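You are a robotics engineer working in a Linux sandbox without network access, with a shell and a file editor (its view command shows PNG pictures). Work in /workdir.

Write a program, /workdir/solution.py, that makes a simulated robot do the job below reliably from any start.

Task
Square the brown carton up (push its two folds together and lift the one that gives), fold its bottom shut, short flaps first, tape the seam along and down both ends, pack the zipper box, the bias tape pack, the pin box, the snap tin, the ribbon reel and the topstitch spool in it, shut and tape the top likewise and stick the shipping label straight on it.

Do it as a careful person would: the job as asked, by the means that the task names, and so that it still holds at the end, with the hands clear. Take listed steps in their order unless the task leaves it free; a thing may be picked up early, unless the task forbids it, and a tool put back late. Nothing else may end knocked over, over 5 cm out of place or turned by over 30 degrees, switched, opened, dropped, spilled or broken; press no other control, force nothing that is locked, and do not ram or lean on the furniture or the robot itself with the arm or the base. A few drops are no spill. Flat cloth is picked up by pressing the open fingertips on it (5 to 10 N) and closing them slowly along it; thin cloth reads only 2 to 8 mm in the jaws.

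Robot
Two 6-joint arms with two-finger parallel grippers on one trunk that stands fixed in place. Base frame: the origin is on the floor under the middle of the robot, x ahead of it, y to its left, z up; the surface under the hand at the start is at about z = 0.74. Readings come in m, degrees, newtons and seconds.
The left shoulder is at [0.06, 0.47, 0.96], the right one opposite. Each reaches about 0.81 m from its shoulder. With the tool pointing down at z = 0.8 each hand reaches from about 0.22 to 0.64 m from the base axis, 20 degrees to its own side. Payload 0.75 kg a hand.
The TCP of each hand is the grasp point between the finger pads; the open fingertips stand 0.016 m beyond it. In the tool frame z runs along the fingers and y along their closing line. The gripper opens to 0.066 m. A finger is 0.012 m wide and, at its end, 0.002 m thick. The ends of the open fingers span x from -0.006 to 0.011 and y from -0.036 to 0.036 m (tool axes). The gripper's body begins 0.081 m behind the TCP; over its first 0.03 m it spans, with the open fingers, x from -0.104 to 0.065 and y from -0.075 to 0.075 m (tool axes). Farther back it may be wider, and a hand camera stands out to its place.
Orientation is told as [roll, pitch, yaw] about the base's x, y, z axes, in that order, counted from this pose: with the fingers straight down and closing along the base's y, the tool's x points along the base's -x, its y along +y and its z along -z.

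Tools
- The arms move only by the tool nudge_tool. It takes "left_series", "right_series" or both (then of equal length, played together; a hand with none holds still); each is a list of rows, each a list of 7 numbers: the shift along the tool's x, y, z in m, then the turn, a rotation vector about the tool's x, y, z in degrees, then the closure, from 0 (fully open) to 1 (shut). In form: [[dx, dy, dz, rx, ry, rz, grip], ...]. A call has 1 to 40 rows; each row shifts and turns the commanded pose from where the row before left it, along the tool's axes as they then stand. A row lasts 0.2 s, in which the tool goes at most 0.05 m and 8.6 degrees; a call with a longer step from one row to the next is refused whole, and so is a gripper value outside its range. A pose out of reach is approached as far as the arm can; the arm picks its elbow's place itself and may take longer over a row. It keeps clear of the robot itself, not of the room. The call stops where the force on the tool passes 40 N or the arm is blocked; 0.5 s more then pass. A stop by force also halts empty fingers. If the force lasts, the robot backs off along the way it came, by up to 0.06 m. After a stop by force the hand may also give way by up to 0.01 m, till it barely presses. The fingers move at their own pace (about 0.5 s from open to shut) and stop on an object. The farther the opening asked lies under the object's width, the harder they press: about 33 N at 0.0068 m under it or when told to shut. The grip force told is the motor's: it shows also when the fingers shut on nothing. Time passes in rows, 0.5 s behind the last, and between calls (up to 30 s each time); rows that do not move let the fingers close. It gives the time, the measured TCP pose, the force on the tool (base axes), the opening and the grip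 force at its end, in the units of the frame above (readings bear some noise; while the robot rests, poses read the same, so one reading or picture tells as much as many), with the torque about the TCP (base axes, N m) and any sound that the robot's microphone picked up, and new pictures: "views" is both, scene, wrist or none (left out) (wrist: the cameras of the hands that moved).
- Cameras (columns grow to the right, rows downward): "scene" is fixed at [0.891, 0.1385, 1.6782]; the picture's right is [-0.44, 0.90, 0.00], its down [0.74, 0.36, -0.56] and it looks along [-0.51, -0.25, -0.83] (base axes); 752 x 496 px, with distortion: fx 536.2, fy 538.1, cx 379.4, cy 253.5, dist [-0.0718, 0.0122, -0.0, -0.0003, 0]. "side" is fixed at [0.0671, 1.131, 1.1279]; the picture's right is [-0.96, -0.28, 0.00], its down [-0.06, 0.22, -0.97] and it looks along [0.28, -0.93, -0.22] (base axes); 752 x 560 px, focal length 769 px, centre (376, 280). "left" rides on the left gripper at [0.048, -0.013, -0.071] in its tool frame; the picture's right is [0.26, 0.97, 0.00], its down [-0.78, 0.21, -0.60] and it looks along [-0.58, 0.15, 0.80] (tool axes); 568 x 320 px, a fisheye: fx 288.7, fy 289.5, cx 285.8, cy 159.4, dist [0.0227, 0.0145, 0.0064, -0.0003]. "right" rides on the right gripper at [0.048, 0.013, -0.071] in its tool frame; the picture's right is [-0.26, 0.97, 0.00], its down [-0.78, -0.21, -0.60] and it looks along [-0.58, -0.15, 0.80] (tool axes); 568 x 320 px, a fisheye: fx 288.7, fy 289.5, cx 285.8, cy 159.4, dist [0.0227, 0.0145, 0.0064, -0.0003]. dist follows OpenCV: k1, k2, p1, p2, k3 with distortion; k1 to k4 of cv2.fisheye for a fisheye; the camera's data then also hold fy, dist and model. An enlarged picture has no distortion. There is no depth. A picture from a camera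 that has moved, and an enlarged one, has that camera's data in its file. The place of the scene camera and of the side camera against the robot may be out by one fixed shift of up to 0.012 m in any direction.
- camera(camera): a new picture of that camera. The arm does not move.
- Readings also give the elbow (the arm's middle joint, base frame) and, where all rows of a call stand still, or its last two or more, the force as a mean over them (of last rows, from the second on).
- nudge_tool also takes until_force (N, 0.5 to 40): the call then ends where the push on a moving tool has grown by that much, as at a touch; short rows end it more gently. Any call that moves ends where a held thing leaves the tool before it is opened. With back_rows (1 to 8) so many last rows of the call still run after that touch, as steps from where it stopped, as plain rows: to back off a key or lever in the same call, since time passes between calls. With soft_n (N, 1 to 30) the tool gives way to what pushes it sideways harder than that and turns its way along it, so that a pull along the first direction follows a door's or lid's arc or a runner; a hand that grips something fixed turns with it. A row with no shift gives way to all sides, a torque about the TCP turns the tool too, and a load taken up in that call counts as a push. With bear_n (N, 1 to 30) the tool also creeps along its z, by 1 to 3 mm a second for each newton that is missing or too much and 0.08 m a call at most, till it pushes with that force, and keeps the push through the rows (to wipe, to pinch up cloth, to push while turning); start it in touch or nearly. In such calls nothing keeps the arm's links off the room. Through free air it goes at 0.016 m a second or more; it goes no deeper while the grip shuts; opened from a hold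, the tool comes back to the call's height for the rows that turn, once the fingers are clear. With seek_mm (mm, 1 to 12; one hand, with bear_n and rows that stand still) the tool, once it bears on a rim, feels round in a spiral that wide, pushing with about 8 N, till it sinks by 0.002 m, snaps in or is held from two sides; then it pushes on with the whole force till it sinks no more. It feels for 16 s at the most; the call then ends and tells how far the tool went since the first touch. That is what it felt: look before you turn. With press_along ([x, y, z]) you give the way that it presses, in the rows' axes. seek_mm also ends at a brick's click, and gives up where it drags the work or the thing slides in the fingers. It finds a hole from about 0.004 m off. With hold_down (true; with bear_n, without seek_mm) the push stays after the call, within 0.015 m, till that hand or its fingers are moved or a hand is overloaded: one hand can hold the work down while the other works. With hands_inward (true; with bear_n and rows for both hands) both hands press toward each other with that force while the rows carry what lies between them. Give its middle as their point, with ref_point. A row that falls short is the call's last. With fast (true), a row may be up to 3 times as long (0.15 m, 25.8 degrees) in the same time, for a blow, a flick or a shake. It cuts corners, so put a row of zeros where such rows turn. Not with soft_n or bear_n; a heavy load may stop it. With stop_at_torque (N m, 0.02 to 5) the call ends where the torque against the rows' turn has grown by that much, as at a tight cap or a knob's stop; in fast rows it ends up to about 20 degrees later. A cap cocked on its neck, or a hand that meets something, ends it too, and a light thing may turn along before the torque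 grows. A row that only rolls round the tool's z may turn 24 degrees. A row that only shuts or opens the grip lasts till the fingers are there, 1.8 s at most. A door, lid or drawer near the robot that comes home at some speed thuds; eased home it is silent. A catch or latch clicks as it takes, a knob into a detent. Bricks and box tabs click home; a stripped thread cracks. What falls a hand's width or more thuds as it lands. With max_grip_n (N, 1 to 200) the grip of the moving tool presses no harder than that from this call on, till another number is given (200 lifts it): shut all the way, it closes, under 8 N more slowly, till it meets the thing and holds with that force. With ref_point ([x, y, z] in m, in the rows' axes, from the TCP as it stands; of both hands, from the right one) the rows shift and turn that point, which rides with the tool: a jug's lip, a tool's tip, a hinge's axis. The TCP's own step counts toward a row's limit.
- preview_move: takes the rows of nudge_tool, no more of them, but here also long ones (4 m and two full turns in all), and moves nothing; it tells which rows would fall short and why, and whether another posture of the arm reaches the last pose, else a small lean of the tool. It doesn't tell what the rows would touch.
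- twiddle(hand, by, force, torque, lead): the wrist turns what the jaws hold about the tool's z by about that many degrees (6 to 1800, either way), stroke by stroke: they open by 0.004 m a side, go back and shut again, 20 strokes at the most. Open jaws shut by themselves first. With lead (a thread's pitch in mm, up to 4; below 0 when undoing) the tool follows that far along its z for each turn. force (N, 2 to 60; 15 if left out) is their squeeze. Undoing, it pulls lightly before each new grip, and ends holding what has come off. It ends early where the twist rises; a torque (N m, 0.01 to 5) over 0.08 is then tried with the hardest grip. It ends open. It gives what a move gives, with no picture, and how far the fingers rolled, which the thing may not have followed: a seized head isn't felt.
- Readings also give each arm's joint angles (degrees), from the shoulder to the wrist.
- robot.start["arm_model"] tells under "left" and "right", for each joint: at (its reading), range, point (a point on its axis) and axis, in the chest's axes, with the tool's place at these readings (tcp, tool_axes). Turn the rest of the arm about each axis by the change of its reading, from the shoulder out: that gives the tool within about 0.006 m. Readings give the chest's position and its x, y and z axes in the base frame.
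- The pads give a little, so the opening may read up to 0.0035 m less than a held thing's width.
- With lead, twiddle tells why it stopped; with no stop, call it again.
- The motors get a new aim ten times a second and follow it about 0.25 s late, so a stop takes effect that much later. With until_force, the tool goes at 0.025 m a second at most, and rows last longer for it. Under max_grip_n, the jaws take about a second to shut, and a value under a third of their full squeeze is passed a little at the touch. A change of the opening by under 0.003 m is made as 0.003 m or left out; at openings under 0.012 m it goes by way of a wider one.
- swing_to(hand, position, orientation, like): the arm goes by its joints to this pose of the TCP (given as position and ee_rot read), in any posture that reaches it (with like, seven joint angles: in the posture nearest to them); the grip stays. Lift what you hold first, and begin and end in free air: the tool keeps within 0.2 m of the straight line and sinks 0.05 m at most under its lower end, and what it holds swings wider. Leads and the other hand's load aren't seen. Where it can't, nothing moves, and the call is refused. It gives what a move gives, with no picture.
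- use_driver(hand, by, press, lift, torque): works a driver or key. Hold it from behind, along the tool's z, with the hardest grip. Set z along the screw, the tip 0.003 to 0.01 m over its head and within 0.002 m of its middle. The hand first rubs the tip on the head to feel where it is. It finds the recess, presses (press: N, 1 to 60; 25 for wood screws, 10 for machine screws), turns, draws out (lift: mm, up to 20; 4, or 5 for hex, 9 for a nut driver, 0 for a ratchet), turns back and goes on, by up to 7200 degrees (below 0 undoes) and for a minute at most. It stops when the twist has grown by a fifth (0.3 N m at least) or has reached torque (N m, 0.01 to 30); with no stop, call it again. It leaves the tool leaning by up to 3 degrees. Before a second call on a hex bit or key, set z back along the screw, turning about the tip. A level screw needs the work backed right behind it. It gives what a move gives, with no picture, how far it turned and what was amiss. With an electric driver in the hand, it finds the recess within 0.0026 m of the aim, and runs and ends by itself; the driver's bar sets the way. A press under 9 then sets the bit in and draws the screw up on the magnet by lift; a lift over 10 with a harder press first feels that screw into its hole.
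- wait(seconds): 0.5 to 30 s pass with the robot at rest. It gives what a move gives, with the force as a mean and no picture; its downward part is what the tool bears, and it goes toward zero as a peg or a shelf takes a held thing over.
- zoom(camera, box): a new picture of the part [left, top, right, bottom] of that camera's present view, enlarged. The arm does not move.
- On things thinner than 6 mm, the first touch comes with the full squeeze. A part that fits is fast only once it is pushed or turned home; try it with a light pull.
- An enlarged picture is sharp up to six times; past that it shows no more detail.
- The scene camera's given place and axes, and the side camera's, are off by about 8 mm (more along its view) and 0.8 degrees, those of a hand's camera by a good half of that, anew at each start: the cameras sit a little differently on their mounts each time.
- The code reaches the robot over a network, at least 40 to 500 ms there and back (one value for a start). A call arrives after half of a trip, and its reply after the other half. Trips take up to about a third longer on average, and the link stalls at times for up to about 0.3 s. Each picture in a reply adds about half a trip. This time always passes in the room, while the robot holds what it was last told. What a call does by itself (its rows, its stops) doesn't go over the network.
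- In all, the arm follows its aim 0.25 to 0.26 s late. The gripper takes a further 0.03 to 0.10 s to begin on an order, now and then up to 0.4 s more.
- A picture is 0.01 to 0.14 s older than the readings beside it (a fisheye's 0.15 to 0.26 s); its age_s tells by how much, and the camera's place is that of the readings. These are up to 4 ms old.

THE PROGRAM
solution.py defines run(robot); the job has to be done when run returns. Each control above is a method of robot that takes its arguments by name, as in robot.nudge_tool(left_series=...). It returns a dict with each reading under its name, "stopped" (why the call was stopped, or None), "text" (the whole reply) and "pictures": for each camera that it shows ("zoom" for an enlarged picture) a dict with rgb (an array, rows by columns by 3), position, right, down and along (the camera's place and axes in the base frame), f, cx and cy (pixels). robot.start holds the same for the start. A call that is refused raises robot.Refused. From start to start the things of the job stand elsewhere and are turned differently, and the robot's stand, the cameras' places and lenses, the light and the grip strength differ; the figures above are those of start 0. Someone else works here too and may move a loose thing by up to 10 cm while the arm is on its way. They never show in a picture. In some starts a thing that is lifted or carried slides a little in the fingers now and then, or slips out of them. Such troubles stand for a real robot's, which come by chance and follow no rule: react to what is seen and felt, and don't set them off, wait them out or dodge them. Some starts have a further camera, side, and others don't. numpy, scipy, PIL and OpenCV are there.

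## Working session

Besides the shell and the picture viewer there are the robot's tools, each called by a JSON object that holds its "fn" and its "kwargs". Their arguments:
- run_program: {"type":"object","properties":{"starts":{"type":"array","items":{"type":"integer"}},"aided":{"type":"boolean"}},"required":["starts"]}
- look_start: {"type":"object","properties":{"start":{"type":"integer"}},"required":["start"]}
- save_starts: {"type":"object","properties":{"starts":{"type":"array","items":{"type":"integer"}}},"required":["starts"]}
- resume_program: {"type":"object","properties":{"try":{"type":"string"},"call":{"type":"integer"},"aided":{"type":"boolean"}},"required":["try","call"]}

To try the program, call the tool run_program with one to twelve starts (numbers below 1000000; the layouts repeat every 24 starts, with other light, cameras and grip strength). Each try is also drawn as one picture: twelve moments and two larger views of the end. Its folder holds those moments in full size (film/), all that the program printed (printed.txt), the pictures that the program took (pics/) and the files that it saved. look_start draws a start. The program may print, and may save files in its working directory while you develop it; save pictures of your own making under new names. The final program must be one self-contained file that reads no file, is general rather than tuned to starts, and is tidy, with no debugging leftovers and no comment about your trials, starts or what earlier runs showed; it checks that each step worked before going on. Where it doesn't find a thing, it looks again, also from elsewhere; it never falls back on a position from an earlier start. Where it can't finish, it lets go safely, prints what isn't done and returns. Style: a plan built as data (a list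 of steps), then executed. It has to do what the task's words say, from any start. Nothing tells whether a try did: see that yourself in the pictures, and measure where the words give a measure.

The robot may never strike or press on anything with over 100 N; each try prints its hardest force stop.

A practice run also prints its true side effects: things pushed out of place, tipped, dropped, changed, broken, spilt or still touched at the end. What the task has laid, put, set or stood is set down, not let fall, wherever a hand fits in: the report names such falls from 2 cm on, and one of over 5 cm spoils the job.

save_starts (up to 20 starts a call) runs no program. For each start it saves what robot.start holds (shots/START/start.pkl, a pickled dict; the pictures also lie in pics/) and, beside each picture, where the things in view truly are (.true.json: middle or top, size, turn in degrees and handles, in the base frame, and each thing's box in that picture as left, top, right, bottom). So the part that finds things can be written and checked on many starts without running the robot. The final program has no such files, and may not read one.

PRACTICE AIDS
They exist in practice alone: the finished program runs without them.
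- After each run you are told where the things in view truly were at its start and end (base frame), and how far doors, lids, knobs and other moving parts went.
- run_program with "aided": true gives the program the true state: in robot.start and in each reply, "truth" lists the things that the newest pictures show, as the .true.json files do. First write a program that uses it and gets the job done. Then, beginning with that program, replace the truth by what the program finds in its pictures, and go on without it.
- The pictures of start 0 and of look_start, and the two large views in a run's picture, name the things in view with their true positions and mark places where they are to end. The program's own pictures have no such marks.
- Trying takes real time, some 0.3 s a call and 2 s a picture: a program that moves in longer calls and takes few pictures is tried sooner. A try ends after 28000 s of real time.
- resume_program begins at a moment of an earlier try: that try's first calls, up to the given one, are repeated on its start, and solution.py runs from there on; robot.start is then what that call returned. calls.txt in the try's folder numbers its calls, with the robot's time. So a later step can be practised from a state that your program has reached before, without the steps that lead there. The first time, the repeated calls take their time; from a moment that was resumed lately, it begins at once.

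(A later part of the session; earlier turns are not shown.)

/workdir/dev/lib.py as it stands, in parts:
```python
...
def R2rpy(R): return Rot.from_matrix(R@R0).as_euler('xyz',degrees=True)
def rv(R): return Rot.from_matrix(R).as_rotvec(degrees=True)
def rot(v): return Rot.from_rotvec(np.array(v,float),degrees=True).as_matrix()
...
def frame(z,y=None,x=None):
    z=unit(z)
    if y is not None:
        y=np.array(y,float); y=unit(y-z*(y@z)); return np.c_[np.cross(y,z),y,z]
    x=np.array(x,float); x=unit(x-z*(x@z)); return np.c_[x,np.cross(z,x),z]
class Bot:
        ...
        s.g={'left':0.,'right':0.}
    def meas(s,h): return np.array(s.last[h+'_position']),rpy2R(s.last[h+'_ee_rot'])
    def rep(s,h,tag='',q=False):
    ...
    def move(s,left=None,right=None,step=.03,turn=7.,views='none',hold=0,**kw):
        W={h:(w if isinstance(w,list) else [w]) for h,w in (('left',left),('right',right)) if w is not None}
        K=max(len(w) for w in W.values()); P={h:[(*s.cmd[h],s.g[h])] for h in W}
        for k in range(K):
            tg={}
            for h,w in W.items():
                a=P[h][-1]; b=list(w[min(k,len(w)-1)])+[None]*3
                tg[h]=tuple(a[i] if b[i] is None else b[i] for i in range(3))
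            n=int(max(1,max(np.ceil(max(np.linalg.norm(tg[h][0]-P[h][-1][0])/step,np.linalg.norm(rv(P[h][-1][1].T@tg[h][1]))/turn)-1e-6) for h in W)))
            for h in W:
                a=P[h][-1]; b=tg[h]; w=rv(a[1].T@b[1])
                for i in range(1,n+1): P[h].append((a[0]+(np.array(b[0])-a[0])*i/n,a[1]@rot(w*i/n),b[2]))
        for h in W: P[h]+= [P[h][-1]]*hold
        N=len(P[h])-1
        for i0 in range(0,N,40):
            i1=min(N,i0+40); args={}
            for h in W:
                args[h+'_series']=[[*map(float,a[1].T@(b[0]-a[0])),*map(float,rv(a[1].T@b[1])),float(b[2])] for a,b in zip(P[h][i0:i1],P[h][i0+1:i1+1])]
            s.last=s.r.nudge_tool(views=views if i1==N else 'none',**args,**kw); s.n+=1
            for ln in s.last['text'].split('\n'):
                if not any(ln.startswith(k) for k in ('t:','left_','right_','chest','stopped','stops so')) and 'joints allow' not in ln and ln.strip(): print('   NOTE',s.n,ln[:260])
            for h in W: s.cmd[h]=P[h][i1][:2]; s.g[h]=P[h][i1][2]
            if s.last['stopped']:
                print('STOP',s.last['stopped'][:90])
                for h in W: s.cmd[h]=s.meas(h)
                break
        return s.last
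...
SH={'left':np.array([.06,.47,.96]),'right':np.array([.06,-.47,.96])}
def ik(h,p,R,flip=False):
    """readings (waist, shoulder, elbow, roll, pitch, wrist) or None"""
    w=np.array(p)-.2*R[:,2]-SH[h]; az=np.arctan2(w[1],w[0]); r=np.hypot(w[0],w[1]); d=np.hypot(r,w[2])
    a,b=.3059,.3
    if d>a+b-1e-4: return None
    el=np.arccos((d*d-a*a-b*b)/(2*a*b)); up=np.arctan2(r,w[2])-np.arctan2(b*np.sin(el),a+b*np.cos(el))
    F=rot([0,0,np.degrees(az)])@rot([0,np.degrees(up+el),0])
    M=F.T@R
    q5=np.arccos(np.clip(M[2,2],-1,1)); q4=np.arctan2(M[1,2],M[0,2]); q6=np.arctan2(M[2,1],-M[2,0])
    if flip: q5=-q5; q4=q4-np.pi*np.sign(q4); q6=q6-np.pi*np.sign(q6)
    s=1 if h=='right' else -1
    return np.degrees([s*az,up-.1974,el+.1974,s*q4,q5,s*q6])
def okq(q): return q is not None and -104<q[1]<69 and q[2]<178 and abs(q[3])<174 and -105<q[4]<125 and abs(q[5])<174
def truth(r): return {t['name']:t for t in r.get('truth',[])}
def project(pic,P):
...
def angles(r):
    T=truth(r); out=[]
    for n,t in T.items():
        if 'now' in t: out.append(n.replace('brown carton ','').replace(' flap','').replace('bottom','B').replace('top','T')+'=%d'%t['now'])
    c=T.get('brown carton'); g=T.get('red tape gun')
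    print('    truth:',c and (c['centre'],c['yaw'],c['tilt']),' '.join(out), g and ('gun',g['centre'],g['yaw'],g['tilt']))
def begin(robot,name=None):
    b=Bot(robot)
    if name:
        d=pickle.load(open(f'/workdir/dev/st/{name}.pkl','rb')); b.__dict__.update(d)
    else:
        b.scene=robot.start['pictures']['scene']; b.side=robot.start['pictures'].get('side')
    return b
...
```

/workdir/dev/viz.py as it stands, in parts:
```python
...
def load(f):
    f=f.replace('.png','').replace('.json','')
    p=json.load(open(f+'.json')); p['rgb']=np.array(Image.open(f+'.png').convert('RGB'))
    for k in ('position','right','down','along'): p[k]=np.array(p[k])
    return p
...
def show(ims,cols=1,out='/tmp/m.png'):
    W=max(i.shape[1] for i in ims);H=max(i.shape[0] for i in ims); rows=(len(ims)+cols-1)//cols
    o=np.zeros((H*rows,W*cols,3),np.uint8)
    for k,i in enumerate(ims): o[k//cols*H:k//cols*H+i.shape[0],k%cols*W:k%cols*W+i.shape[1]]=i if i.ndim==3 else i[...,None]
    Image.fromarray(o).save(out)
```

```bash
cd /workdir; cat >> dev/viz.py <<'E'
def plot(series,W=300,H=200,title='',xr=None,yr=None,line=False):
    """series: list of (x,y)"""
    im=np.full((H,W,3),255,np.uint8); X=np.concatenate([s[0] for s in series]); Y=np.concatenate([s[1] for s in series])
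    xr=xr or (X.min(),X.max()+1e-9); yr=yr or (Y.min(),Y.max()+1e-9)
    f=lambda x,y:(int(5+(x-xr[0])/(xr[1]-xr[0])*(W-10)),int(H-5-(y-yr[0])/(yr[1]-yr[0])*(H-22)))
    cv2.line(im,f(xr[0],0),f(xr[1],0),(190,190,190)); cv2.line(im,f(0,yr[0]),f(0,yr[1]),(190,190,190)); cv2.rectangle(im,(0,0),(W-1,H-1),(0,0,0))
    for k,(x,y) in enumerate(series):
        c=[(0,0,220),(220,0,0),(0,150,0),(200,120,0),(150,0,150),(0,150,150)][k%6]; P=[f(a,b) for a,b in zip(x,y)]
        if line: cv2.polylines(im,[np.array(P)],False,c)
        else:
            for p in P: cv2.circle(im,p,2,c,-1)
    cv2.putText(im,'%s x %.3g..%.3g y %.3g..%.3g'%(title,*xr,*yr),(3,12),0,.38,(0,0,0)); return im
E
cat > dev/servo_fit.py <<'E'
import sys; sys.path.insert(0,'/workdir/dev')
from viz import *
ims=[]
for i,(run,h) in enumerate([(r,h) for r in ('019_start23','019_start7') for h in ('left','right')]):
    L=pickle.load(open(f'/workdir/runs/{run}/servo.pkl','rb'))
    qc=np.array([ik(h,*l[h]['cmd']) for l in L]); qm=np.array([ik(h,*l[h]['meas']) for l in L]); qr=np.array([np.delete(l[h]['q'],2) for l in L])
    print(run,h,'ik-vs-read',np.round((qm-qr).mean(0),2),np.round((qm-qr).std(0),2))
    e=qm-qc; dq=np.diff(qm,axis=0); w=np.array([l['kind']=='wait' for l in L[1:]])
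    print('   wait drift',np.round(np.abs(dq[w]).mean(0),3))
    for j in range(6):
        ims.append(plot([(np.clip(dq[:,j],-6,6),e[1:,j])],250,200,f'{h[0]}{j}'))
show(ims,6)
E
python3 dev/servo_fit.py
```

```text
019_start23 left ik-vs-read [-0.01 -0.12  0.1  -0.01 -0.01  0.04] [0.05 0.05 0.05 0.07 0.06 0.08]
   wait drift [0.112 0.078 0.137 0.111 0.097 0.13 ]
019_start23 right ik-vs-read [-0.01 -0.12  0.1   0.01 -0.01  0.03] [0.04 0.05 0.09 0.05 0.07 0.06]
   wait drift [0.061 0.122 0.185 0.053 0.074 0.08 ]
019_start7 left ik-vs-read [-0.01 -0.12  0.1  -0.01 -0.01  0.04] [0.05 0.04 0.05 0.07 0.06 0.08]
   wait drift [0.103 0.105 0.192 0.122 0.111 0.129]Traceback (most recent call last):
  File "/workdir/dev/servo_fit.py", line 6, in <module>
    qc=np.array([ik(h,*l[h]['cmd']) for l in L]); qm=np.array([ik(h,*l[h]['meas']) for l in L]); qr=np.array([np.delete(l[h]['q'],2) for l in L])
                                                     ~~~~~~~~^^^^^^^^^^^^^^^^^^^^^^^^^^^^^^^^^^
ValueError: setting an array element with a sequence. The requested array has an inhomogeneous shape after 1 dimensions. The detected shape was (188,) + inhomogeneous part.
```

View /tmp/m.png

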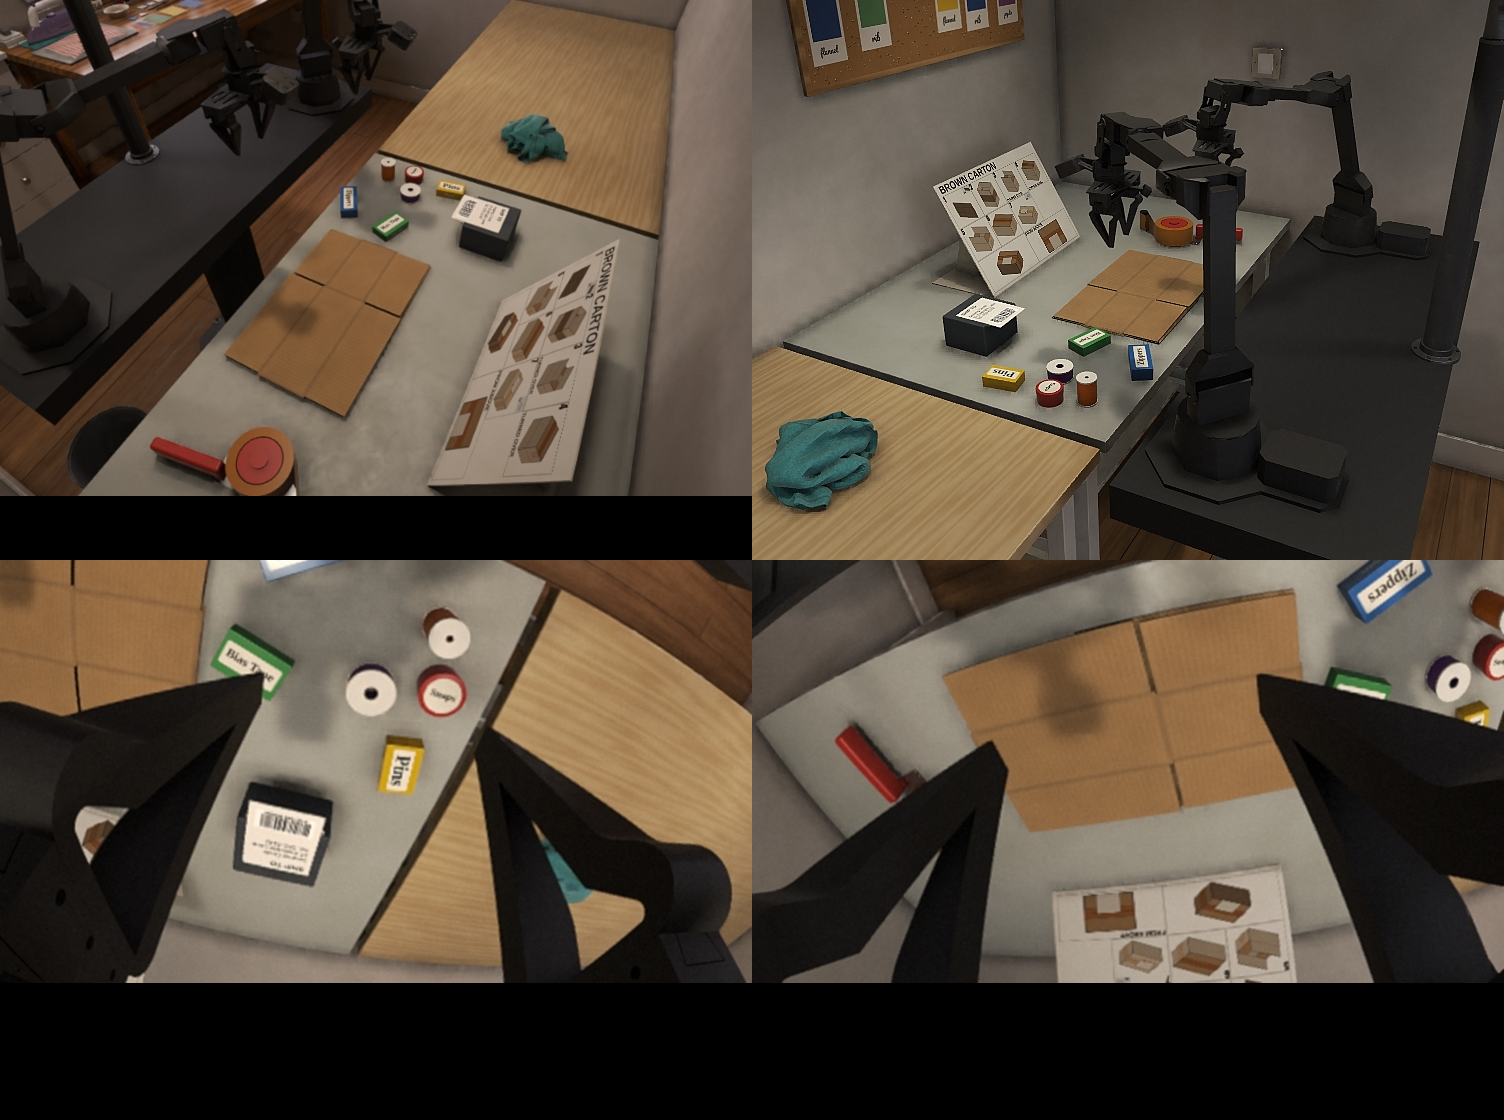

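```bash
cd /workdir; sed -i 's/a,b=.3059,.3/a,b=.30584,.3/; s/up-.1974,el+.1974/up-.1956,el+.1956/' dev/lib.py; cat > dev/servo_fit.py <<'E'
import sys; sys.path.insert(0,'/workdir/dev')
from viz import *
ims=[]
for i,(run,h) in enumerate([(r,h) for r in ('019_start23','019_start7') for h in ('left','right')]):
    L=pickle.load(open(f'/workdir/runs/{run}/servo.pkl','rb'))
    qc=np.array([ik(h,*l[h]['cmd']) for l in L]); qm=np.array([np.delete(l[h]['q'],2) for l in L])
    e=qm-qc; dq=np.diff(qm,axis=0); w=np.array([l['kind']=='wait' for l in L[1:]])
    for j in range(6):
        ims.append(plot([(np.clip(dq[:,j],-6,6),e[1:,j])],250,200,f'{h[0]}{j}'))
show(ims,6)
E
python3 dev/servo_fit.py && echo ok
```

```text
ok
```

View /tmp/m.png

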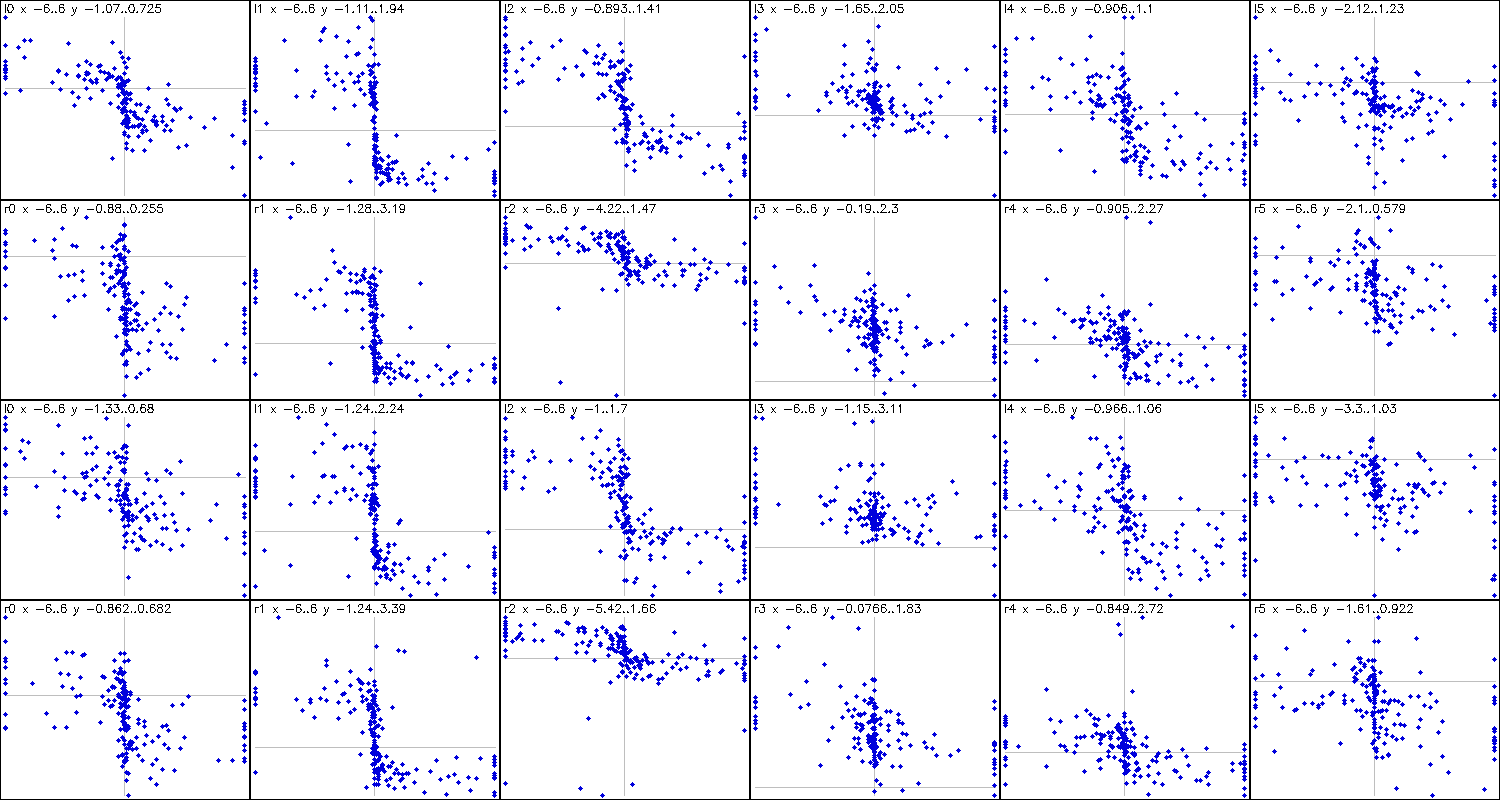

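```bash
cd /workdir; cat >> dev/lib.py <<'E'
def fk(h,q,full=False):
    s=1 if h=='right' else -1
    az,sh,el,q4,q5,q6=s*q[0],q[1],q[2],s*q[3],q[4],s*q[5]
    A=rot([0,0,az]); B=A@rot([0,sh,0]); E=SH[h]+B@[.0595,0,.3]; F=B@rot([0,el,0]); Wp=E+.3*F[:,2]
    G=F@rot([0,0,q4]); H=G@rot([0,q5,0]); R=H@rot([0,0,q6]); p=Wp+.2*R[:,2]
    if not full: return p,R
    ax=[s*A[:,2],A[:,1],A[:,1],s*F[:,2],G[:,1],s*R[:,2]]; pts=[SH[h],SH[h],E,Wp,Wp,Wp]
    J=np.array([np.r_[np.cross(a,p-o),a] for a,o in zip(ax,pts)]).T
    return p,R,J,E,Wp
E
cat > dev/servo_fit.py <<'E'
import sys; sys.path.insert(0,'/workdir/dev')
from viz import *
from scipy.optimize import least_squares
np.set_printoptions(precision=3,suppress=True,linewidth=150)
ims=[]
for i,(run,h) in enumerate([(r,h) for r in ('019_start23','019_start7') for h in ('left','right')]):
    L=pickle.load(open(f'/workdir/runs/{run}/servo.pkl','rb'))
    qm=np.array([np.delete(l[h]['q'],2) for l in L]); FK=[fk(h,q,True) for q in qm]
    print('fk err',np.mean([f[0]-l[h]['meas'][0] for f,l in zip(FK,L)],0)*1000,np.std([f[0]-l[h]['meas'][0] for f,l in zip(FK,L)],0)*1000)
    tau=np.array([f[2].T@np.r_[l[h]['F'],l[h]['T']] for f,l in zip(FK,L)])
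    p0,R0_=L[0][h]['cmd']
    def err(x):
        D=rot(x[3:]); E=[]
        for l,f in zip(L,FK):
            p,R=l[h]['cmd']; p=p0+x[:3]/1000+D@(p-p0); R=D@R
            E.append(np.degrees(np.linalg.solve(f[2],np.r_[f[0]-p,np.radians(rv(f[1]@R.T))])))
        return np.array(E)
    ok=qm[:,2]>30
    def res(x):
        e=err(x[:6]); return (e-tau*x[6:12])[ok].ravel()
    s=least_squares(res,np.zeros(12),loss='soft_l1',f_scale=.3); e=err(s.x[:6])
    print(run,h,'x0',s.x[:6],'rpy',R2rpy(rot(s.x[3:6])@R0_),'deg/Nm',s.x[6:],'res',(e-tau*s.x[6:])[ok].std(0))
    dq=np.diff(qm,axis=0)
    if i in(0,3):
        for j in range(6): ims.append(plot([(tau[ok,j],e[ok,j])],250,200,f'{h[0]}{j} tau'))
        for j in range(6): ims.append(plot([(np.clip(dq[ok[1:],j],-6,6),e[1:][ok[1:],j])],250,200,f'{h[0]}{j} dq'))
show(ims,6)
E
python3 dev/servo_fit.py && echo ok
```

```text
fk err [-0.038 -0.031 -0.22 ] [0.198 0.246 0.285]
019_start23 left x0 [-0.346  0.47   0.152 -0.246 -0.054 -0.128] rpy [ 0.154  0.345 -0.23 ] deg/Nm [ 0.446  0.645  0.444  0.035 -0.275 -1.307] res [0.246 0.82  0.259 0.396 0.366 0.415]
fk err [-0.089  0.042 -0.227] [0.251 0.248 0.29 ]
019_start23 right x0 [ 0.408 -0.636  3.343  0.721  0.056 -0.042] rpy [0.121 0.455 0.063] deg/Nm [ 0.095  0.871  0.449 -0.446 -0.126  1.758] res [0.214 0.945 0.321 0.243 0.343 0.295]
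fk err [-0.034 -0.034 -0.255] [0.226 0.25  0.279]
019_start7 left x0 [-0.219  0.868  1.228 -0.555  0.211 -0.08 ] rpy [ 0.045  0.61  -0.185] deg/Nm [ 0.28   0.001  0.418 -0.351 -0.197  1.857] res [0.35  0.876 0.348 0.44  0.393 0.582]
fk err [-0.064  0.004 -0.22 ] [0.231 0.242 0.293]
019_start7 right x0 [ 0.135 -0.107  2.245  0.57   0.135 -0.028] rpy [-0.03   0.534  0.076] deg/Nm [ 0.189  0.066  0.434 -0.065 -0.07  -1.764] res [0.252 0.934 0.404 0.264 0.373 0.354]
ok
```

View /tmp/m.png

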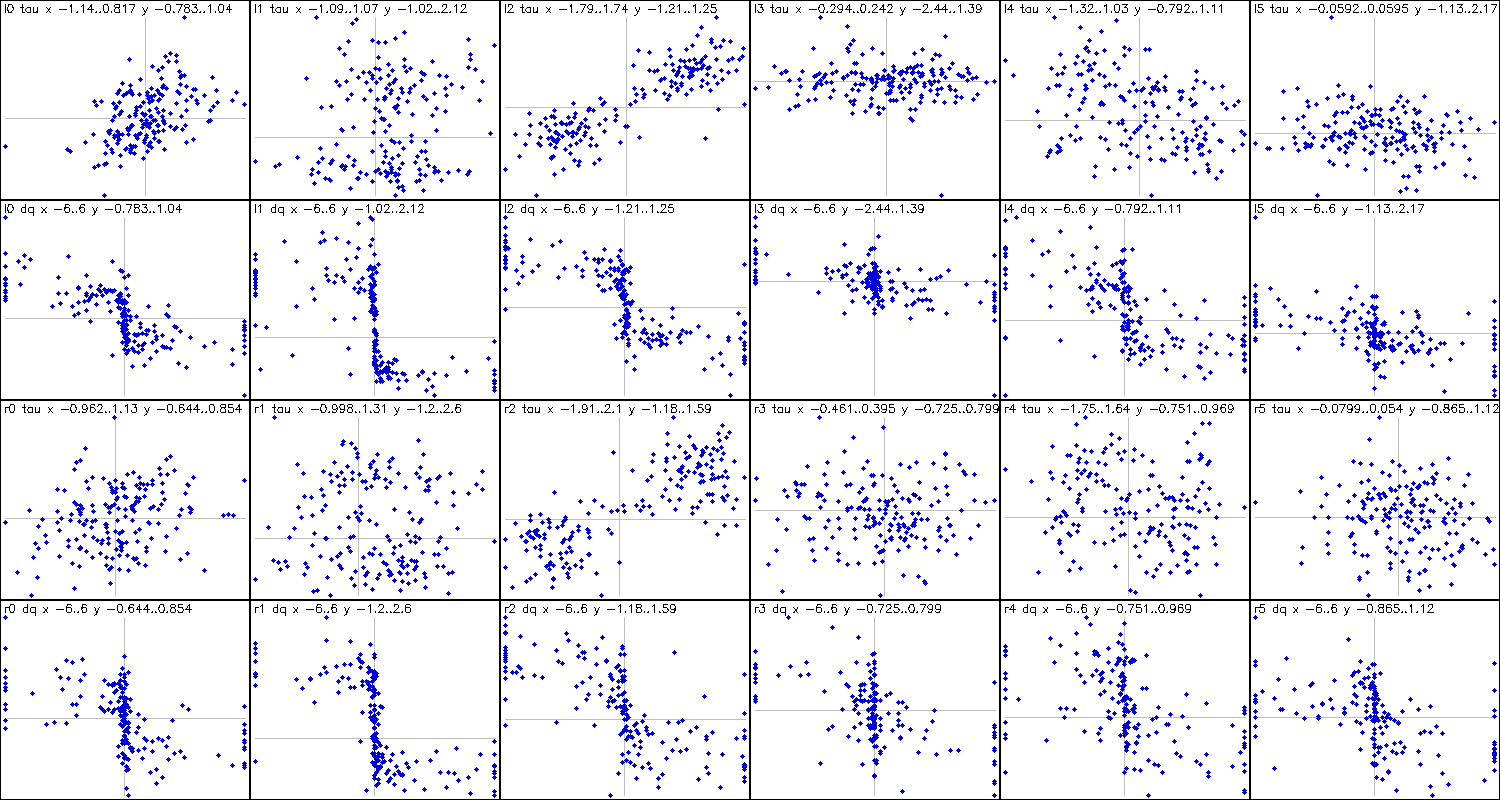

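```bash
cd /workdir; cat > dev/servo_fit.py <<'E'
import sys; sys.path.insert(0,'/workdir/dev')
from viz import *
from scipy.optimize import least_squares
np.set_printoptions(precision=2,suppress=True,linewidth=150)
ims=[]
for i,(run,h) in enumerate([(r,h) for r in ('019_start23','019_start7') for h in ('left','right')]):
    L=pickle.load(open(f'/workdir/runs/{run}/servo.pkl','rb'))
    qm=np.array([np.delete(l[h]['q'],2) for l in L]); FK=[fk(h,q,True) for q in qm]
    p0,R0_=L[0][h]['cmd']
    def err(x):
        D=rot(x[3:]); E=[]
        for l,f in zip(L,FK):
            p,R=l[h]['cmd']; p=p0+x[:3]/1000+D@(p-p0); R=D@R; pm,Rm=l[h]['meas']
            E.append(np.degrees(np.linalg.solve(f[2],np.r_[pm-p,np.radians(rv(Rm@R.T))])))
        return np.array(E)
    dq=np.r_[np.zeros((1,6)),np.diff(qm,axis=0)]; ok=(qm[:,2]>30)[:,None]&(np.abs(dq)>.6)&(np.abs(dq)<15)
    # lever of hand mass about each joint
    lev=np.array([-(f[2][2]+np.cross(f[2][3:].T,-.11*f[1][:,2])[:,2]) for f in FK])
    sg=np.sign(dq)
    def pred(x): return -sg*(x[0:6]+x[6:12]*np.abs(lev))+x[12:18]*lev
    def res(x): return np.r_[(err(x[:6])-pred(x[6:]))[ok],x[:3]*.05,x[12:]*.02]
    s=least_squares(res,np.zeros(24),loss='soft_l1',f_scale=.2); e=err(s.x[:6]); r=e-pred(s.x[6:])
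    print(run,h,'x0',s.x[:6],'\n band',s.x[6:12],'band/lev',s.x[12:18],'sag/lev',s.x[18:],'\n res',np.array([r[ok[:,j],j].std() for j in range(6)]))
    for j in (1,2,4): ims.append(plot([(lev[ok[:,j]&(sg[:,j]==k),j],e[ok[:,j]&(sg[:,j]==k),j]) for k in(1,-1)],250,200,f'{h[0]}{j} lev'))
show(ims,6)
E
python3 dev/servo_fit.py && echo ok
```

```text
019_start23 left x0 [-0.97  0.72  5.9  -0.67 -0.8  -0.09] 
 band [0.25 0.14 0.29 0.12 0.31 0.23] band/lev [ 0.    2.16  0.72  2.86  1.43 -0.  ] sag/lev [-0.    2.65  0.87  4.11  3.    0.  ] 
 res [0.14 0.35 0.24 0.25 0.27 0.29]
019_start23 right x0 [ 0.95 -0.38  8.58  1.13 -0.65 -0.1 ] 
 band [0.2  0.69 0.62 0.13 0.3  0.21] band/lev [-0.    1.14 -0.43  1.79 -1.71  0.  ] sag/lev [-0.    2.18  2.02  6.59  1.18  0.  ] 
 res [0.12 0.4  0.26 0.19 0.23 0.2 ]
019_start7 left x0 [-1.39  1.51  6.71 -1.   -0.6  -0.06] 
 band [0.27 0.11 0.33 0.25 0.4  0.33] band/lev [-0.    2.4   0.7   0.59 -3.89 -0.  ] sag/lev [-0.    2.85  0.93  2.77  3.84  0.  ] 
 res [0.27 0.48 0.36 0.32 0.29 0.41]
019_start7 right x0 [ 0.15  0.19  7.43  1.05 -0.55 -0.05] 
 band [0.21 0.56 0.49 0.17 0.24 0.22] band/lev [0.   1.38 0.33 0.45 1.62 0.  ] sag/lev [0.   2.15 1.86 8.54 4.36 0.  ] 
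 res [0.15 0.36 0.39 0.22 0.29 0.26]
ok
```

View /tmp/m.png

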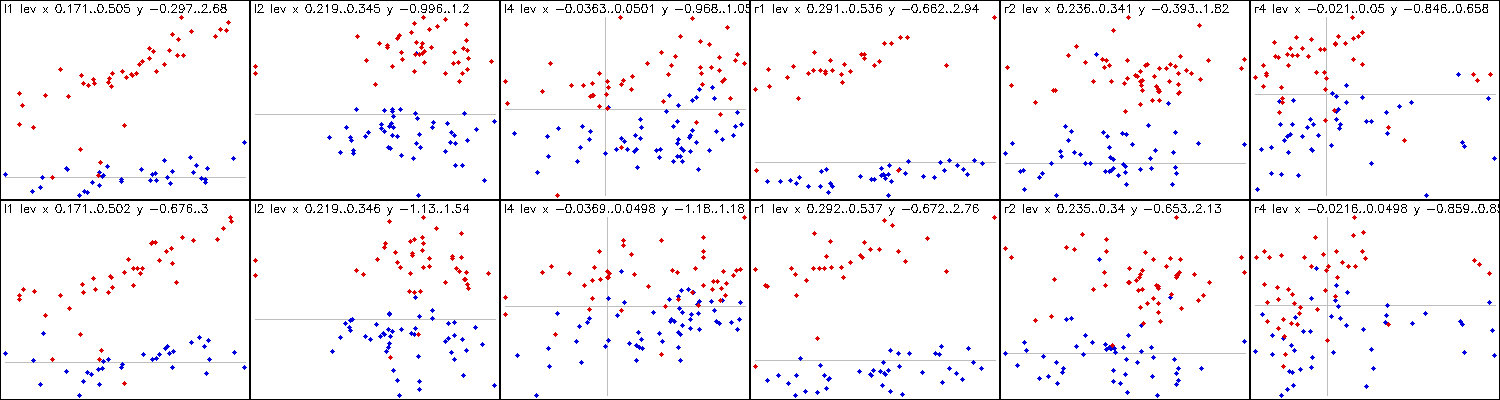

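```bash
cd /workdir
cat > dev/core.py <<'E'
import numpy as np
from scipy.spatial.transform import Rotation

# ---------------------------------------------------------------- geometry

X, Y, Z = np.eye(3)
TOOL_DOWN = np.diag([-1.0, 1.0, -1.0])


def vec(*values):
    return np.array(values, float)


def unit(v):
    return np.asarray(v, float) / np.linalg.norm(v)


def rot(vector):
    """Rotation matrix of a rotation vector in degrees."""
    return Rotation.from_rotvec(np.array(vector, float), degrees=True).as_matrix()


def rotvec(matrix):
    return Rotation.from_matrix(matrix).as_rotvec(degrees=True)


def sind(angle):
    return np.sin(np.radians(angle))


def cosd(angle):
    return np.cos(np.radians(angle))


def wrap(angle, period=360.0):
    return (angle + period / 2) % period - period / 2


def attitude(heading, lean, spin=0.0):
    """Tool axes: fingers lean from straight down toward a heading, then spin about themselves.

    Without spin the jaws close across the heading and the camera is on the lower side."""
    return rot(Z * heading) @ rot(Y * -lean) @ TOOL_DOWN @ rot(Z * spin)


# ---------------------------------------------------------------- arms

SIDES = ('left', 'right')
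UPPER_ARM, FOREARM, HAND = vec(0.0595, 0, 0.3), 0.3, 0.2
JOINT_MIN, JOINT_MAX = vec(-170, -104, 6, -174, -104, -174), vec(170, 69, 176, 174, 125, 174)
ROW_SHIFT, ROW_TURN, CALL_ROWS = 0.0495, 8.5, 40
OPENING = 0.066


class Setback(Exception):
    """A step did not come out as it should."""


class Arm:
    """Kinematics of one arm, and a model of how its soft joints trail their command."""

    def __init__(self, side):
        self.side = side
        self.sign = 1.0 if side == 'right' else -1.0
        self.shoulder = vec(0.06, -0.47 * self.sign, 0.96)
        self.way = np.zeros(6)
        self.grip = 0.0
        self.load = 1.0

    def read(self, reply):
        self.p = np.array(reply[self.side + '_position'])
        self.R = Rotation.from_euler('xyz', reply[self.side + '_ee_rot'], degrees=True).as_matrix() @ TOOL_DOWN
        self.q = np.delete(np.array(reply[self.side + '_joint angles'], float), 2)
        self.width = reply[self.side + '_width']
        self.force = np.array(reply[self.side + '_wrist_force'])

    def chain(self, q):
        """Tool pose, joint axes and points on them."""
        waist = rot(Z * self.sign * q[0])
        upper = waist @ rot(Y * q[1])
        elbow = self.shoulder + upper @ UPPER_ARM
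        fore = upper @ rot(Y * q[2]) @ rot(Z * self.sign * q[3])
        wrist = elbow + FOREARM * fore[:, 2]
        R = fore @ rot(Y * q[4]) @ rot(Z * self.sign * q[5])
        axes = np.array([self.sign * Z, waist[:, 1], waist[:, 1], self.sign * fore[:, 2], fore[:, 1],
                         self.sign * R[:, 2]])
        points = np.array([self.shoulder, self.shoulder, elbow, wrist, wrist, wrist])
        return wrist + HAND * R[:, 2], R, axes, points

    def joints(self, p, R, near=None):
        """Joint angles for a pose, in the wrist posture nearest to `near`; None if it is too far off."""
        w = p - HAND * R[:, 2] - self.shoulder
        a, b, d = np.linalg.norm(UPPER_ARM), FOREARM, np.linalg.norm(w)
        if d > a + b - 0.001:
            return None
        bend = np.arccos(np.clip((d * d - a * a - b * b) / (2 * a * b), -1, 1))
        rise = np.arctan2(np.hypot(w[0], w[1]), w[2]) - np.arctan2(b * np.sin(bend), a + b * np.cos(bend))
        waist, crook = np.arctan2(w[1], w[0]), np.arctan2(UPPER_ARM[0], UPPER_ARM[2])
        M = (rot(Z * np.degrees(waist)) @ rot(Y * np.degrees(rise + bend))).T @ R
        q = np.degrees([self.sign * waist, rise - crook, bend + crook, self.sign * np.arctan2(M[1, 2], M[0, 2]),
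                        np.arccos(np.clip(M[2, 2], -1, 1)), self.sign * np.arctan2(M[2, 1], -M[2, 0])])
        if near is None:
            return q
        options = [q, q * vec(1, 1, 1, 1, -1, 1) + vec(0, 0, 0, 180, 0, 180)]
        return min((near + wrap(option - near) for option in options), key=lambda o: np.abs(o - near).sum())

    def lag(self, q, way):
        """How far each joint rests from its command after turning the given way: sag less friction."""
        p, R, axes, points = self.chain(q)
        lever = -np.cross(axes, p - 0.11 * R[:, 2] - points)[:, 2] * self.load
        friction = vec(0.22, 0.33 + 1.7 * abs(lever[1]), 0.5, 0.18, 0.28, 0.22)
        return vec(0, 2.4, 1.3, 5.0, 3.0, 0) * lever - way * friction

    def rebase(self):
        """In free air the command follows from the readings."""
        self.goal = (self.p, self.R)
        self.goal_q = self.joints(self.p, self.R, self.q)
        if self.goal_q is None:
            self.goal_q = self.q
        self.aim = self.chain(self.goal_q - self.lag(self.goal_q, self.way))[:2]

    def command(self, p, R):
        """The pose to ask for, so that the arm comes to the one given."""
        q = self.joints(p, R, self.goal_q)
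        if q is None:
            raise Setback(f'the {self.side} arm does not reach {np.round(p, 3)}')
        self.way = np.clip(self.way + (q - self.goal_q) / 0.15, -1, 1)
        self.goal, self.goal_q = (p, R), q
        return self.chain(q - self.lag(q, self.way))[:2]


def between(a, b, share):
    return a[0] + (b[0] - a[0]) * share, a[1] @ rot(rotvec(a[1].T @ b[1]) * share)


def row_count(a, b, shift, turn):
    return max(1, int(np.ceil(max(np.linalg.norm(b[0] - a[0]) / shift,
                                  np.linalg.norm(rotvec(a[1].T @ b[1])) / turn) - 1e-6)))


class Rig:
    """Moves both hands through waypoints given in the base frame."""

    def __init__(self, robot):
        self.robot = robot
        self.arms = {side: Arm(side) for side in SIDES}
        self.left, self.right = self.arms['left'], self.arms['right']
        self.note(robot.start)
        for arm in self.arms.values():
            arm.rebase()

    def note(self, reply):
        self.reply = reply
        for arm in self.arms.values():
            arm.read(reply)

    def call(self, name, **arguments):
        return getattr(self.robot, name)(**arguments)

    def move(self, left=None, right=None, speed=0.2, spin=38.0, free=SIDES, rest=0, **options):
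        """Waypoints are (place, axes, closure); None or a missing entry keeps the value before.

        `free` names the hands that end in free air. Returns why the move was stopped, or None."""
        paths = {side: path if isinstance(path, list) else [path]
                 for side, path in zip(SIDES, (left, right)) if path is not None}
        rows = {side: [] for side in paths}
        for index in range(max(map(len, paths.values()))):
            starts, ends = {}, {}
            for side, path in paths.items():
                arm = self.arms[side]
                p, R, grip = (*path[min(index, len(path) - 1)], None, None)[:3]
                starts[side] = arm.goal
                ends[side] = (arm.goal[0] if p is None else p, arm.goal[1] if R is None else R)
                arm.grip = arm.grip if grip is None else float(grip)
            count = max(row_count(starts[side], ends[side], speed * 0.2, spin * 0.2) for side in paths)
            for step in range(1, count + 1):
                self.add_rows(rows, {side: self.arms[side].command(*between(starts[side], ends[side], step / count))
                                     for side in paths})
        for _ in range(rest):
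            self.add_rows(rows, {side: self.arms[side].aim for side in paths})
        for first in range(0, len(rows[next(iter(paths))]), CALL_ROWS):
            series = {side + '_series': rows[side][first:first + CALL_ROWS] for side in paths}
            self.note(self.call('nudge_tool', views='none', **series, **options))
            if self.reply['stopped']:
                break
        for side in paths:
            arm = self.arms[side]
            if self.reply['stopped'] or side in free:
                arm.rebase()
            if self.reply['stopped']:
                arm.aim = (arm.p, arm.R)
        return self.reply['stopped']

    def add_rows(self, rows, aims):
        starts = {side: self.arms[side].aim for side in aims}
        count = max(row_count(starts[side], aims[side], ROW_SHIFT, ROW_TURN) for side in aims)
        for side, aim in aims.items():
            arm = self.arms[side]
            for step in range(1, count + 1):
                (p, R), arm.aim = arm.aim, between(starts[side], aim, step / count)
                rows[side].append([*map(float, R.T @ (arm.aim[0] - p)), *map(float, rotvec(R.T @ arm.aim[1])),
                                   arm.grip])

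    def settle(self, within=0.002, tries=3, **poses):
        """Corrects hands in free air until they read close to their poses."""
        for _ in range(tries):
            poses = {side: pose for side, pose in poses.items()
                     if np.linalg.norm(self.arms[side].p - pose[0]) > within}
            if not poses:
                return
            self.move(**poses, rest=1)
E
cat > dev/dbg.py <<'E'
import os,pickle,time
from core import *
import lib
from lib import project,truth
np.set_printoptions(precision=3,suppress=True,linewidth=160)
f_=lambda v:','.join('%d'%round(x) for x in v)
class Dbg:
    n=0; quiet=False
    def call(s,name,**a):
        s.n+=1; r=getattr(s.robot,name)(**a)
        if name not in('camera','zoom'):
            for ln in r['text'].split('\n'):
                if not any(ln.startswith(k) for k in ('t:','left_','right_','chest','stops so','stopped')) and 'joints allow' not in ln and ln.strip(): print('   NOTE',s.n,ln[:200])
            if r['stopped']: print('   STOP',s.n,r['stopped'][:160])
        if 'truth' in r and r['truth']: s.T={**getattr(s,'T',{}),**truth(r)}; s.Tnow=truth(r)
        return r
    def rep(s,h,tag='',want=None,pt=(0,0,0),q=False):
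        a=s.arms[h]; g=want or a.goal; pt=np.array(pt)
        print(f"[{s.n}]{tag} {h[0]} p={f_((a.p+a.R@pt)*1000)} e={f_((a.p+a.R@pt-g[0]-g[1]@pt)*1000)} r={f_(rotvec(a.R@g[1].T))} F={f_(a.force)} w={a.width*1000:.0f}"+(f" q={f_(a.q)}" if q else ''))
    def snap(s,P,size=.25,cam='scene',say=True):
        pic=s.fixed[cam]; u,v=project(pic,P)[0]; k=size*pic['f']/np.linalg.norm(np.array(P)-pic['position']); H,W=pic['rgb'].shape[:2]
        r=s.call('zoom',camera=cam,box=[float(x) for x in (max(0,u-k),max(0,v-k*.66),min(W,u+k),min(H,v+k*.66))])
        if say: s.say()
        return r
    def say(s):
        T=getattr(s,'Tnow',{}); out=[]
        for n,t in sorted(T.items()):
            if 'now' in t and 'back wall' not in n: out.append(''.join(w[0] for w in n.split()[2:4])+'=%d'%t['now'])
        o=lambda n:(f"{n.split()[-1]}({f_(np.array(T[n]['centre'])*1000)} yaw {T[n].get('yaw')} tilt {T[n].get('tilt')}) " if n in T else '')
        print(f'   [{s.n}] T',o('brown carton')+o('red tape gun'),' '.join(out))
    def save(s,name):
        pickle.dump({k:v for k,v in s.__dict__.items() if k not in('robot','reply')},open(f'/workdir/dev/st/{name}.pkl','wb')); print('SAVED',name,'at call',s.n)
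class DRig(Dbg,Rig): pass
def begin(robot,name=None,cls=DRig):
    if name:
        b=cls.__new__(cls); b.__dict__.update(pickle.load(open(f'/workdir/dev/st/{name}.pkl','rb'))); b.robot=robot
        if 'left_position' in robot.start: b.note(robot.start)
    else:
        b=cls(robot); b.fixed={k:v for k,v in robot.start['pictures'].items() if k in('scene','side')}; b.T=b.Tnow=truth(robot.start)
    return b
def at(P,R,pt,grip=None): return (np.array(P,float)-R@np.array(pt),R,grip)
E
cat > solution.py <<'E'
import sys
sys.path.insert(0,'/workdir/dev')
from dbg import *
def run(robot):
    b=begin(robot)
    c=b.T['brown carton']; o=vec(*c['centre'][:2],.74); C=rot(Z*c['yaw']); W=lambda x,y,z:o+C@vec(x,y,z)
    RL=attitude(c['yaw']+90-20,45,-90); lo=vec(0,.0355,.016)
    if (RL@lo)[2]>(RL@(lo*[1,-1,1]))[2]: lo=lo*[1,-1,1]
    print(lo,b.left.joints(*at(W(.02,-.15,0),RL,lo)[:2]))
    edge=-.1355
    b.move(left=[at(W(.02,edge-.02,.12),RL,lo,0),at(W(.02,edge-.02,.03),RL,lo)],right=(vec(.36,-.4,1.0),))
    t=at(W(.02,edge-.02,.02),RL,lo); b.move(left=t,speed=.05); b.rep('left','above',t,lo,True)
    t=at(W(.02,edge-.02,-.006),RL,lo); b.move(left=t,speed=.04,free=()); b.rep('left','table',t,lo)
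    tip=b.left.p+b.left.R@lo; z0=tip[2]-.74
    t=at(W(.02,edge-.02,z0+.011),RL,lo); b.move(left=t,speed=.04); b.rep('left','up',t,lo); b.settle(left=t[:2],within=.0015); b.rep('left','settled',t,lo)
    b.snap(W(.02,edge,.02),.08,'side')
    for y,z in ((0,.009),(.012,.005),(.024,.001),(.03,-.006)):
        t=at(W(.02,edge+y,z0+z),RL,lo); b.move(left=t,speed=.03,free=()); b.rep('left','in',t,lo); b.snap(W(.02,edge,.02),.08,'side')
    b.call('camera',camera='left')
    b.save('in')
E
```

```text
(no output)
```

{"fn": "run_program", "kwargs": {"starts": [23], "aided": true}}

```text
start 23: the program ran to its end; ended at 19 s after 17 calls; force stops 0; side effects: none; picture: runs/020_start23/film.png
truly, at the start (base frame, m): brown carton middle [0.477, -0.055, 0.742], turned -90.0 degrees; zipper box middle [0.337, 0.163, 0.754], turned -59.0 degrees; brown carton inside top [0.432, -0.055, 0.828], turned -90.0 degrees; bias tape pack middle [0.474, 0.132, 0.751], turned 70.0 degrees; pin box middle [0.558, 0.334, 0.752], turned 9.0 degrees; snap tin middle [0.445, 0.342, 0.755], turned 91.0 degrees; ribbon reel middle [0.467, 0.267, 0.754], turned 104.0 degrees; topstitch spool middle [0.377, 0.316, 0.768], turned 40.0 degrees; shipping label middle [0.672, 0.21, 0.815], turned -90.0 degrees; brown carton left bottom flap middle [0.387, -0.02, 0.749], turned to 0.0 degrees (shut 90.0, open 0.0); brown carton front bottom flap middle [0.383, -0.055, 0.742], turned to 0.0 degrees (shut 90.0, open 0.0); brown carton back bottom flap middle [0.383, -0.225, 0.752], turned to 0.0 degrees (shut 90.0, open 0.0); brown carton left wall middle [0.477, -0.02, 0.749], turned to 2.0 degrees (shut 90.0, open 0.0); brown carton right bottom flap middle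 [0.387, -0.26, 0.745], turned to -0.0 degrees (shut 90.0, open 0.0); brown carton back wall middle [0.477, -0.225, 0.752], turned to 178.0 degrees (shut 90.0, open 0.0); brown carton right wall middle [0.477, -0.26, 0.745], turned to 2.0 degrees (shut 90.0, open 0.0)
truly, at the end (base frame, m): brown carton middle [0.477, -0.055, 0.742], turned -90.0 degrees; zipper box middle [0.337, 0.163, 0.754], turned -59.0 degrees; brown carton inside top [0.432, -0.055, 0.828], turned -90.0 degrees; bias tape pack middle [0.474, 0.132, 0.751], turned 70.0 degrees; pin box middle [0.558, 0.334, 0.752], turned 9.0 degrees; snap tin middle [0.445, 0.342, 0.755], turned 91.0 degrees; ribbon reel middle [0.467, 0.267, 0.754], turned 104.0 degrees; topstitch spool middle [0.377, 0.316, 0.768], turned 40.0 degrees; shipping label middle [0.672, 0.21, 0.815], turned -90.0 degrees; brown carton front bottom flap middle [0.383, -0.055, 0.742], turned to 0.0 degrees (shut 90.0, open 0.0); brown carton left bottom flap middle [0.387, -0.02, 0.749], turned to 0.0 degrees (shut 90.0, open 0.0); brown carton left wall middle [0.477, -0.02, 0.749], turned to 2.0 degrees (shut 90.0, open 0.0); brown carton back bottom flap middle [0.383, -0.225, 0.752], turned to 0.0 degrees (shut 90.0, open 0.0); brown carton back wall middle [0.477, -0.225, 0.752], turned to 178.0 degrees (shut 90.0, open 0.0); brown carton right bottom flap middle [0.387, -0.26, 0.745], turned to -0.0 degrees (shut 90.0, open 0.0); brown carton front top flap middle [0.571, -0.055, 0.742], turned to 0.0 degrees (shut 90.0, open 0.0)
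truly, parts that move: brown carton left bottom flap turns from 90 (shut) to 0 (open) degrees: 0 at the start, 0 to 0 on the way, 0 at the end; brown carton front bottom flap turns from 90 (shut) to 0 (open) degrees: 0 at the start, 0 to 0 on the way, 0 at the end; brown carton back bottom flap turns from 90 (shut) to 0 (open) degrees: 0 at the start, 0 to 0 on the way, 0 at the end; brown carton left wall turns from 90 (shut) to 0 (open) degrees: 2 at the start, 2 to 2 on the way, 2 at the end; brown carton right bottom flap turns from 90 (shut) to 0 (open) degrees: -0 at the start, -0 to -0 on the way, -0 at the end; brown carton back wall turns from 90 (shut) to 0 (open) degrees: 178 at the start, 178 to 178 on the way, 178 at the end; brown carton right wall turns from 90 (shut) to 0 (open) degrees: 2 at the start, 2 to 2 on the way, 2 at the end; brown carton left top flap turns from 90 (shut) to 0 (open) degrees: 0 at the start, 0 to 0 on the way, 0 at the end
[0.    0.035 0.016] [  73.652   53.619   71.412  -59.279   41.49  -174.568]
   NOTE 1 left hand out of reach, approached as far as the arm can: row 13 (row 13: joint 6 at its end (1 is at the shoulder); short by 0.012 m and 1.0 degrees)
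   NOTE 2 left hand out of reach, approached as far as the arm can: row 2 (row 2: joint 6 at its end (1 is at the shoulder); short by 0.009 m and 1.0 degrees)
[2]above l p=319,-73,795 e=-3,2,35 r=2,1,-1 F=-1,5,1 w=66 q=74,48,71,-52,46,175
   NOTE 3 left hand out of reach, approached as far as the arm can: row 2 (row 2: joint 6 at its end (1 is at the shoulder); short by 0.009 m and 1.0 degrees)
[3]table l p=318,-75,786 e=-3,0,52 r=2,1,-1 F=-1,5,1 w=66
[4]up l p=321,-78,850 e=-1,-3,52 r=2,2,0 F=0,0,-2 w=66
   NOTE 5 left hand out of reach, approached as far as the arm can: row 3 (row 3: joint 6 at its end (1 is at the shoulder); short by 0.01 m and 1.0 degrees)
   NOTE 6 left hand out of reach, approached as far as the arm can: row 1 (row 1: joint 6 at its end (1 is at the shoulder); short by 0.01 m and 1.0 degrees)
   NOTE 7 left hand out of reach, approached as far as the arm can: row 1 (row 1: joint 6 at its end (1 is at the shoulder); short by 0.005 m and 1.0 degrees)
[7]settled l p=324,-79,806 e=2,-4,8 r=1,0,-1 F=0,-1,2 w=66
   [8] T carton(477,-55,742 yaw -90.0 tilt 0)  bb=0 fb=0 lb=0 lw=2 rb=0 rw=2
[9]in l p=343,-69,787 e=2,6,-9 r=1,1,1 F=-2,4,1 w=66
   [10] T carton(477,-55,742 yaw -90.0 tilt 0)  bb=0 fb=0 lb=0 lt=0 lw=2 rb=0
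[11]in l p=355,-72,788 e=2,3,-4 r=0,1,1 F=-2,4,1 w=66
   [12] T carton(477,-55,742 yaw -90.0 tilt 0)  bb=0 fb=0 ft=0 lb=0 lw=2 rb=0
[13]in l p=368,-73,783 e=2,2,-4 r=0,1,1 F=-2,6,2 w=66
   [14] T carton(477,-55,742 yaw -90.0 tilt 0)  bb=0 fb=0 ft=0 lb=0 lw=2 rb=0
[15]in l p=373,-73,776 e=1,2,-4 r=0,1,1 F=-2,4,1 w=66
   [16] T carton(477,-55,742 yaw -90.0 tilt 0)  bb=0 fb=0 ft=0 lb=0 lw=2 rb=0
SAVED in at call 17
```

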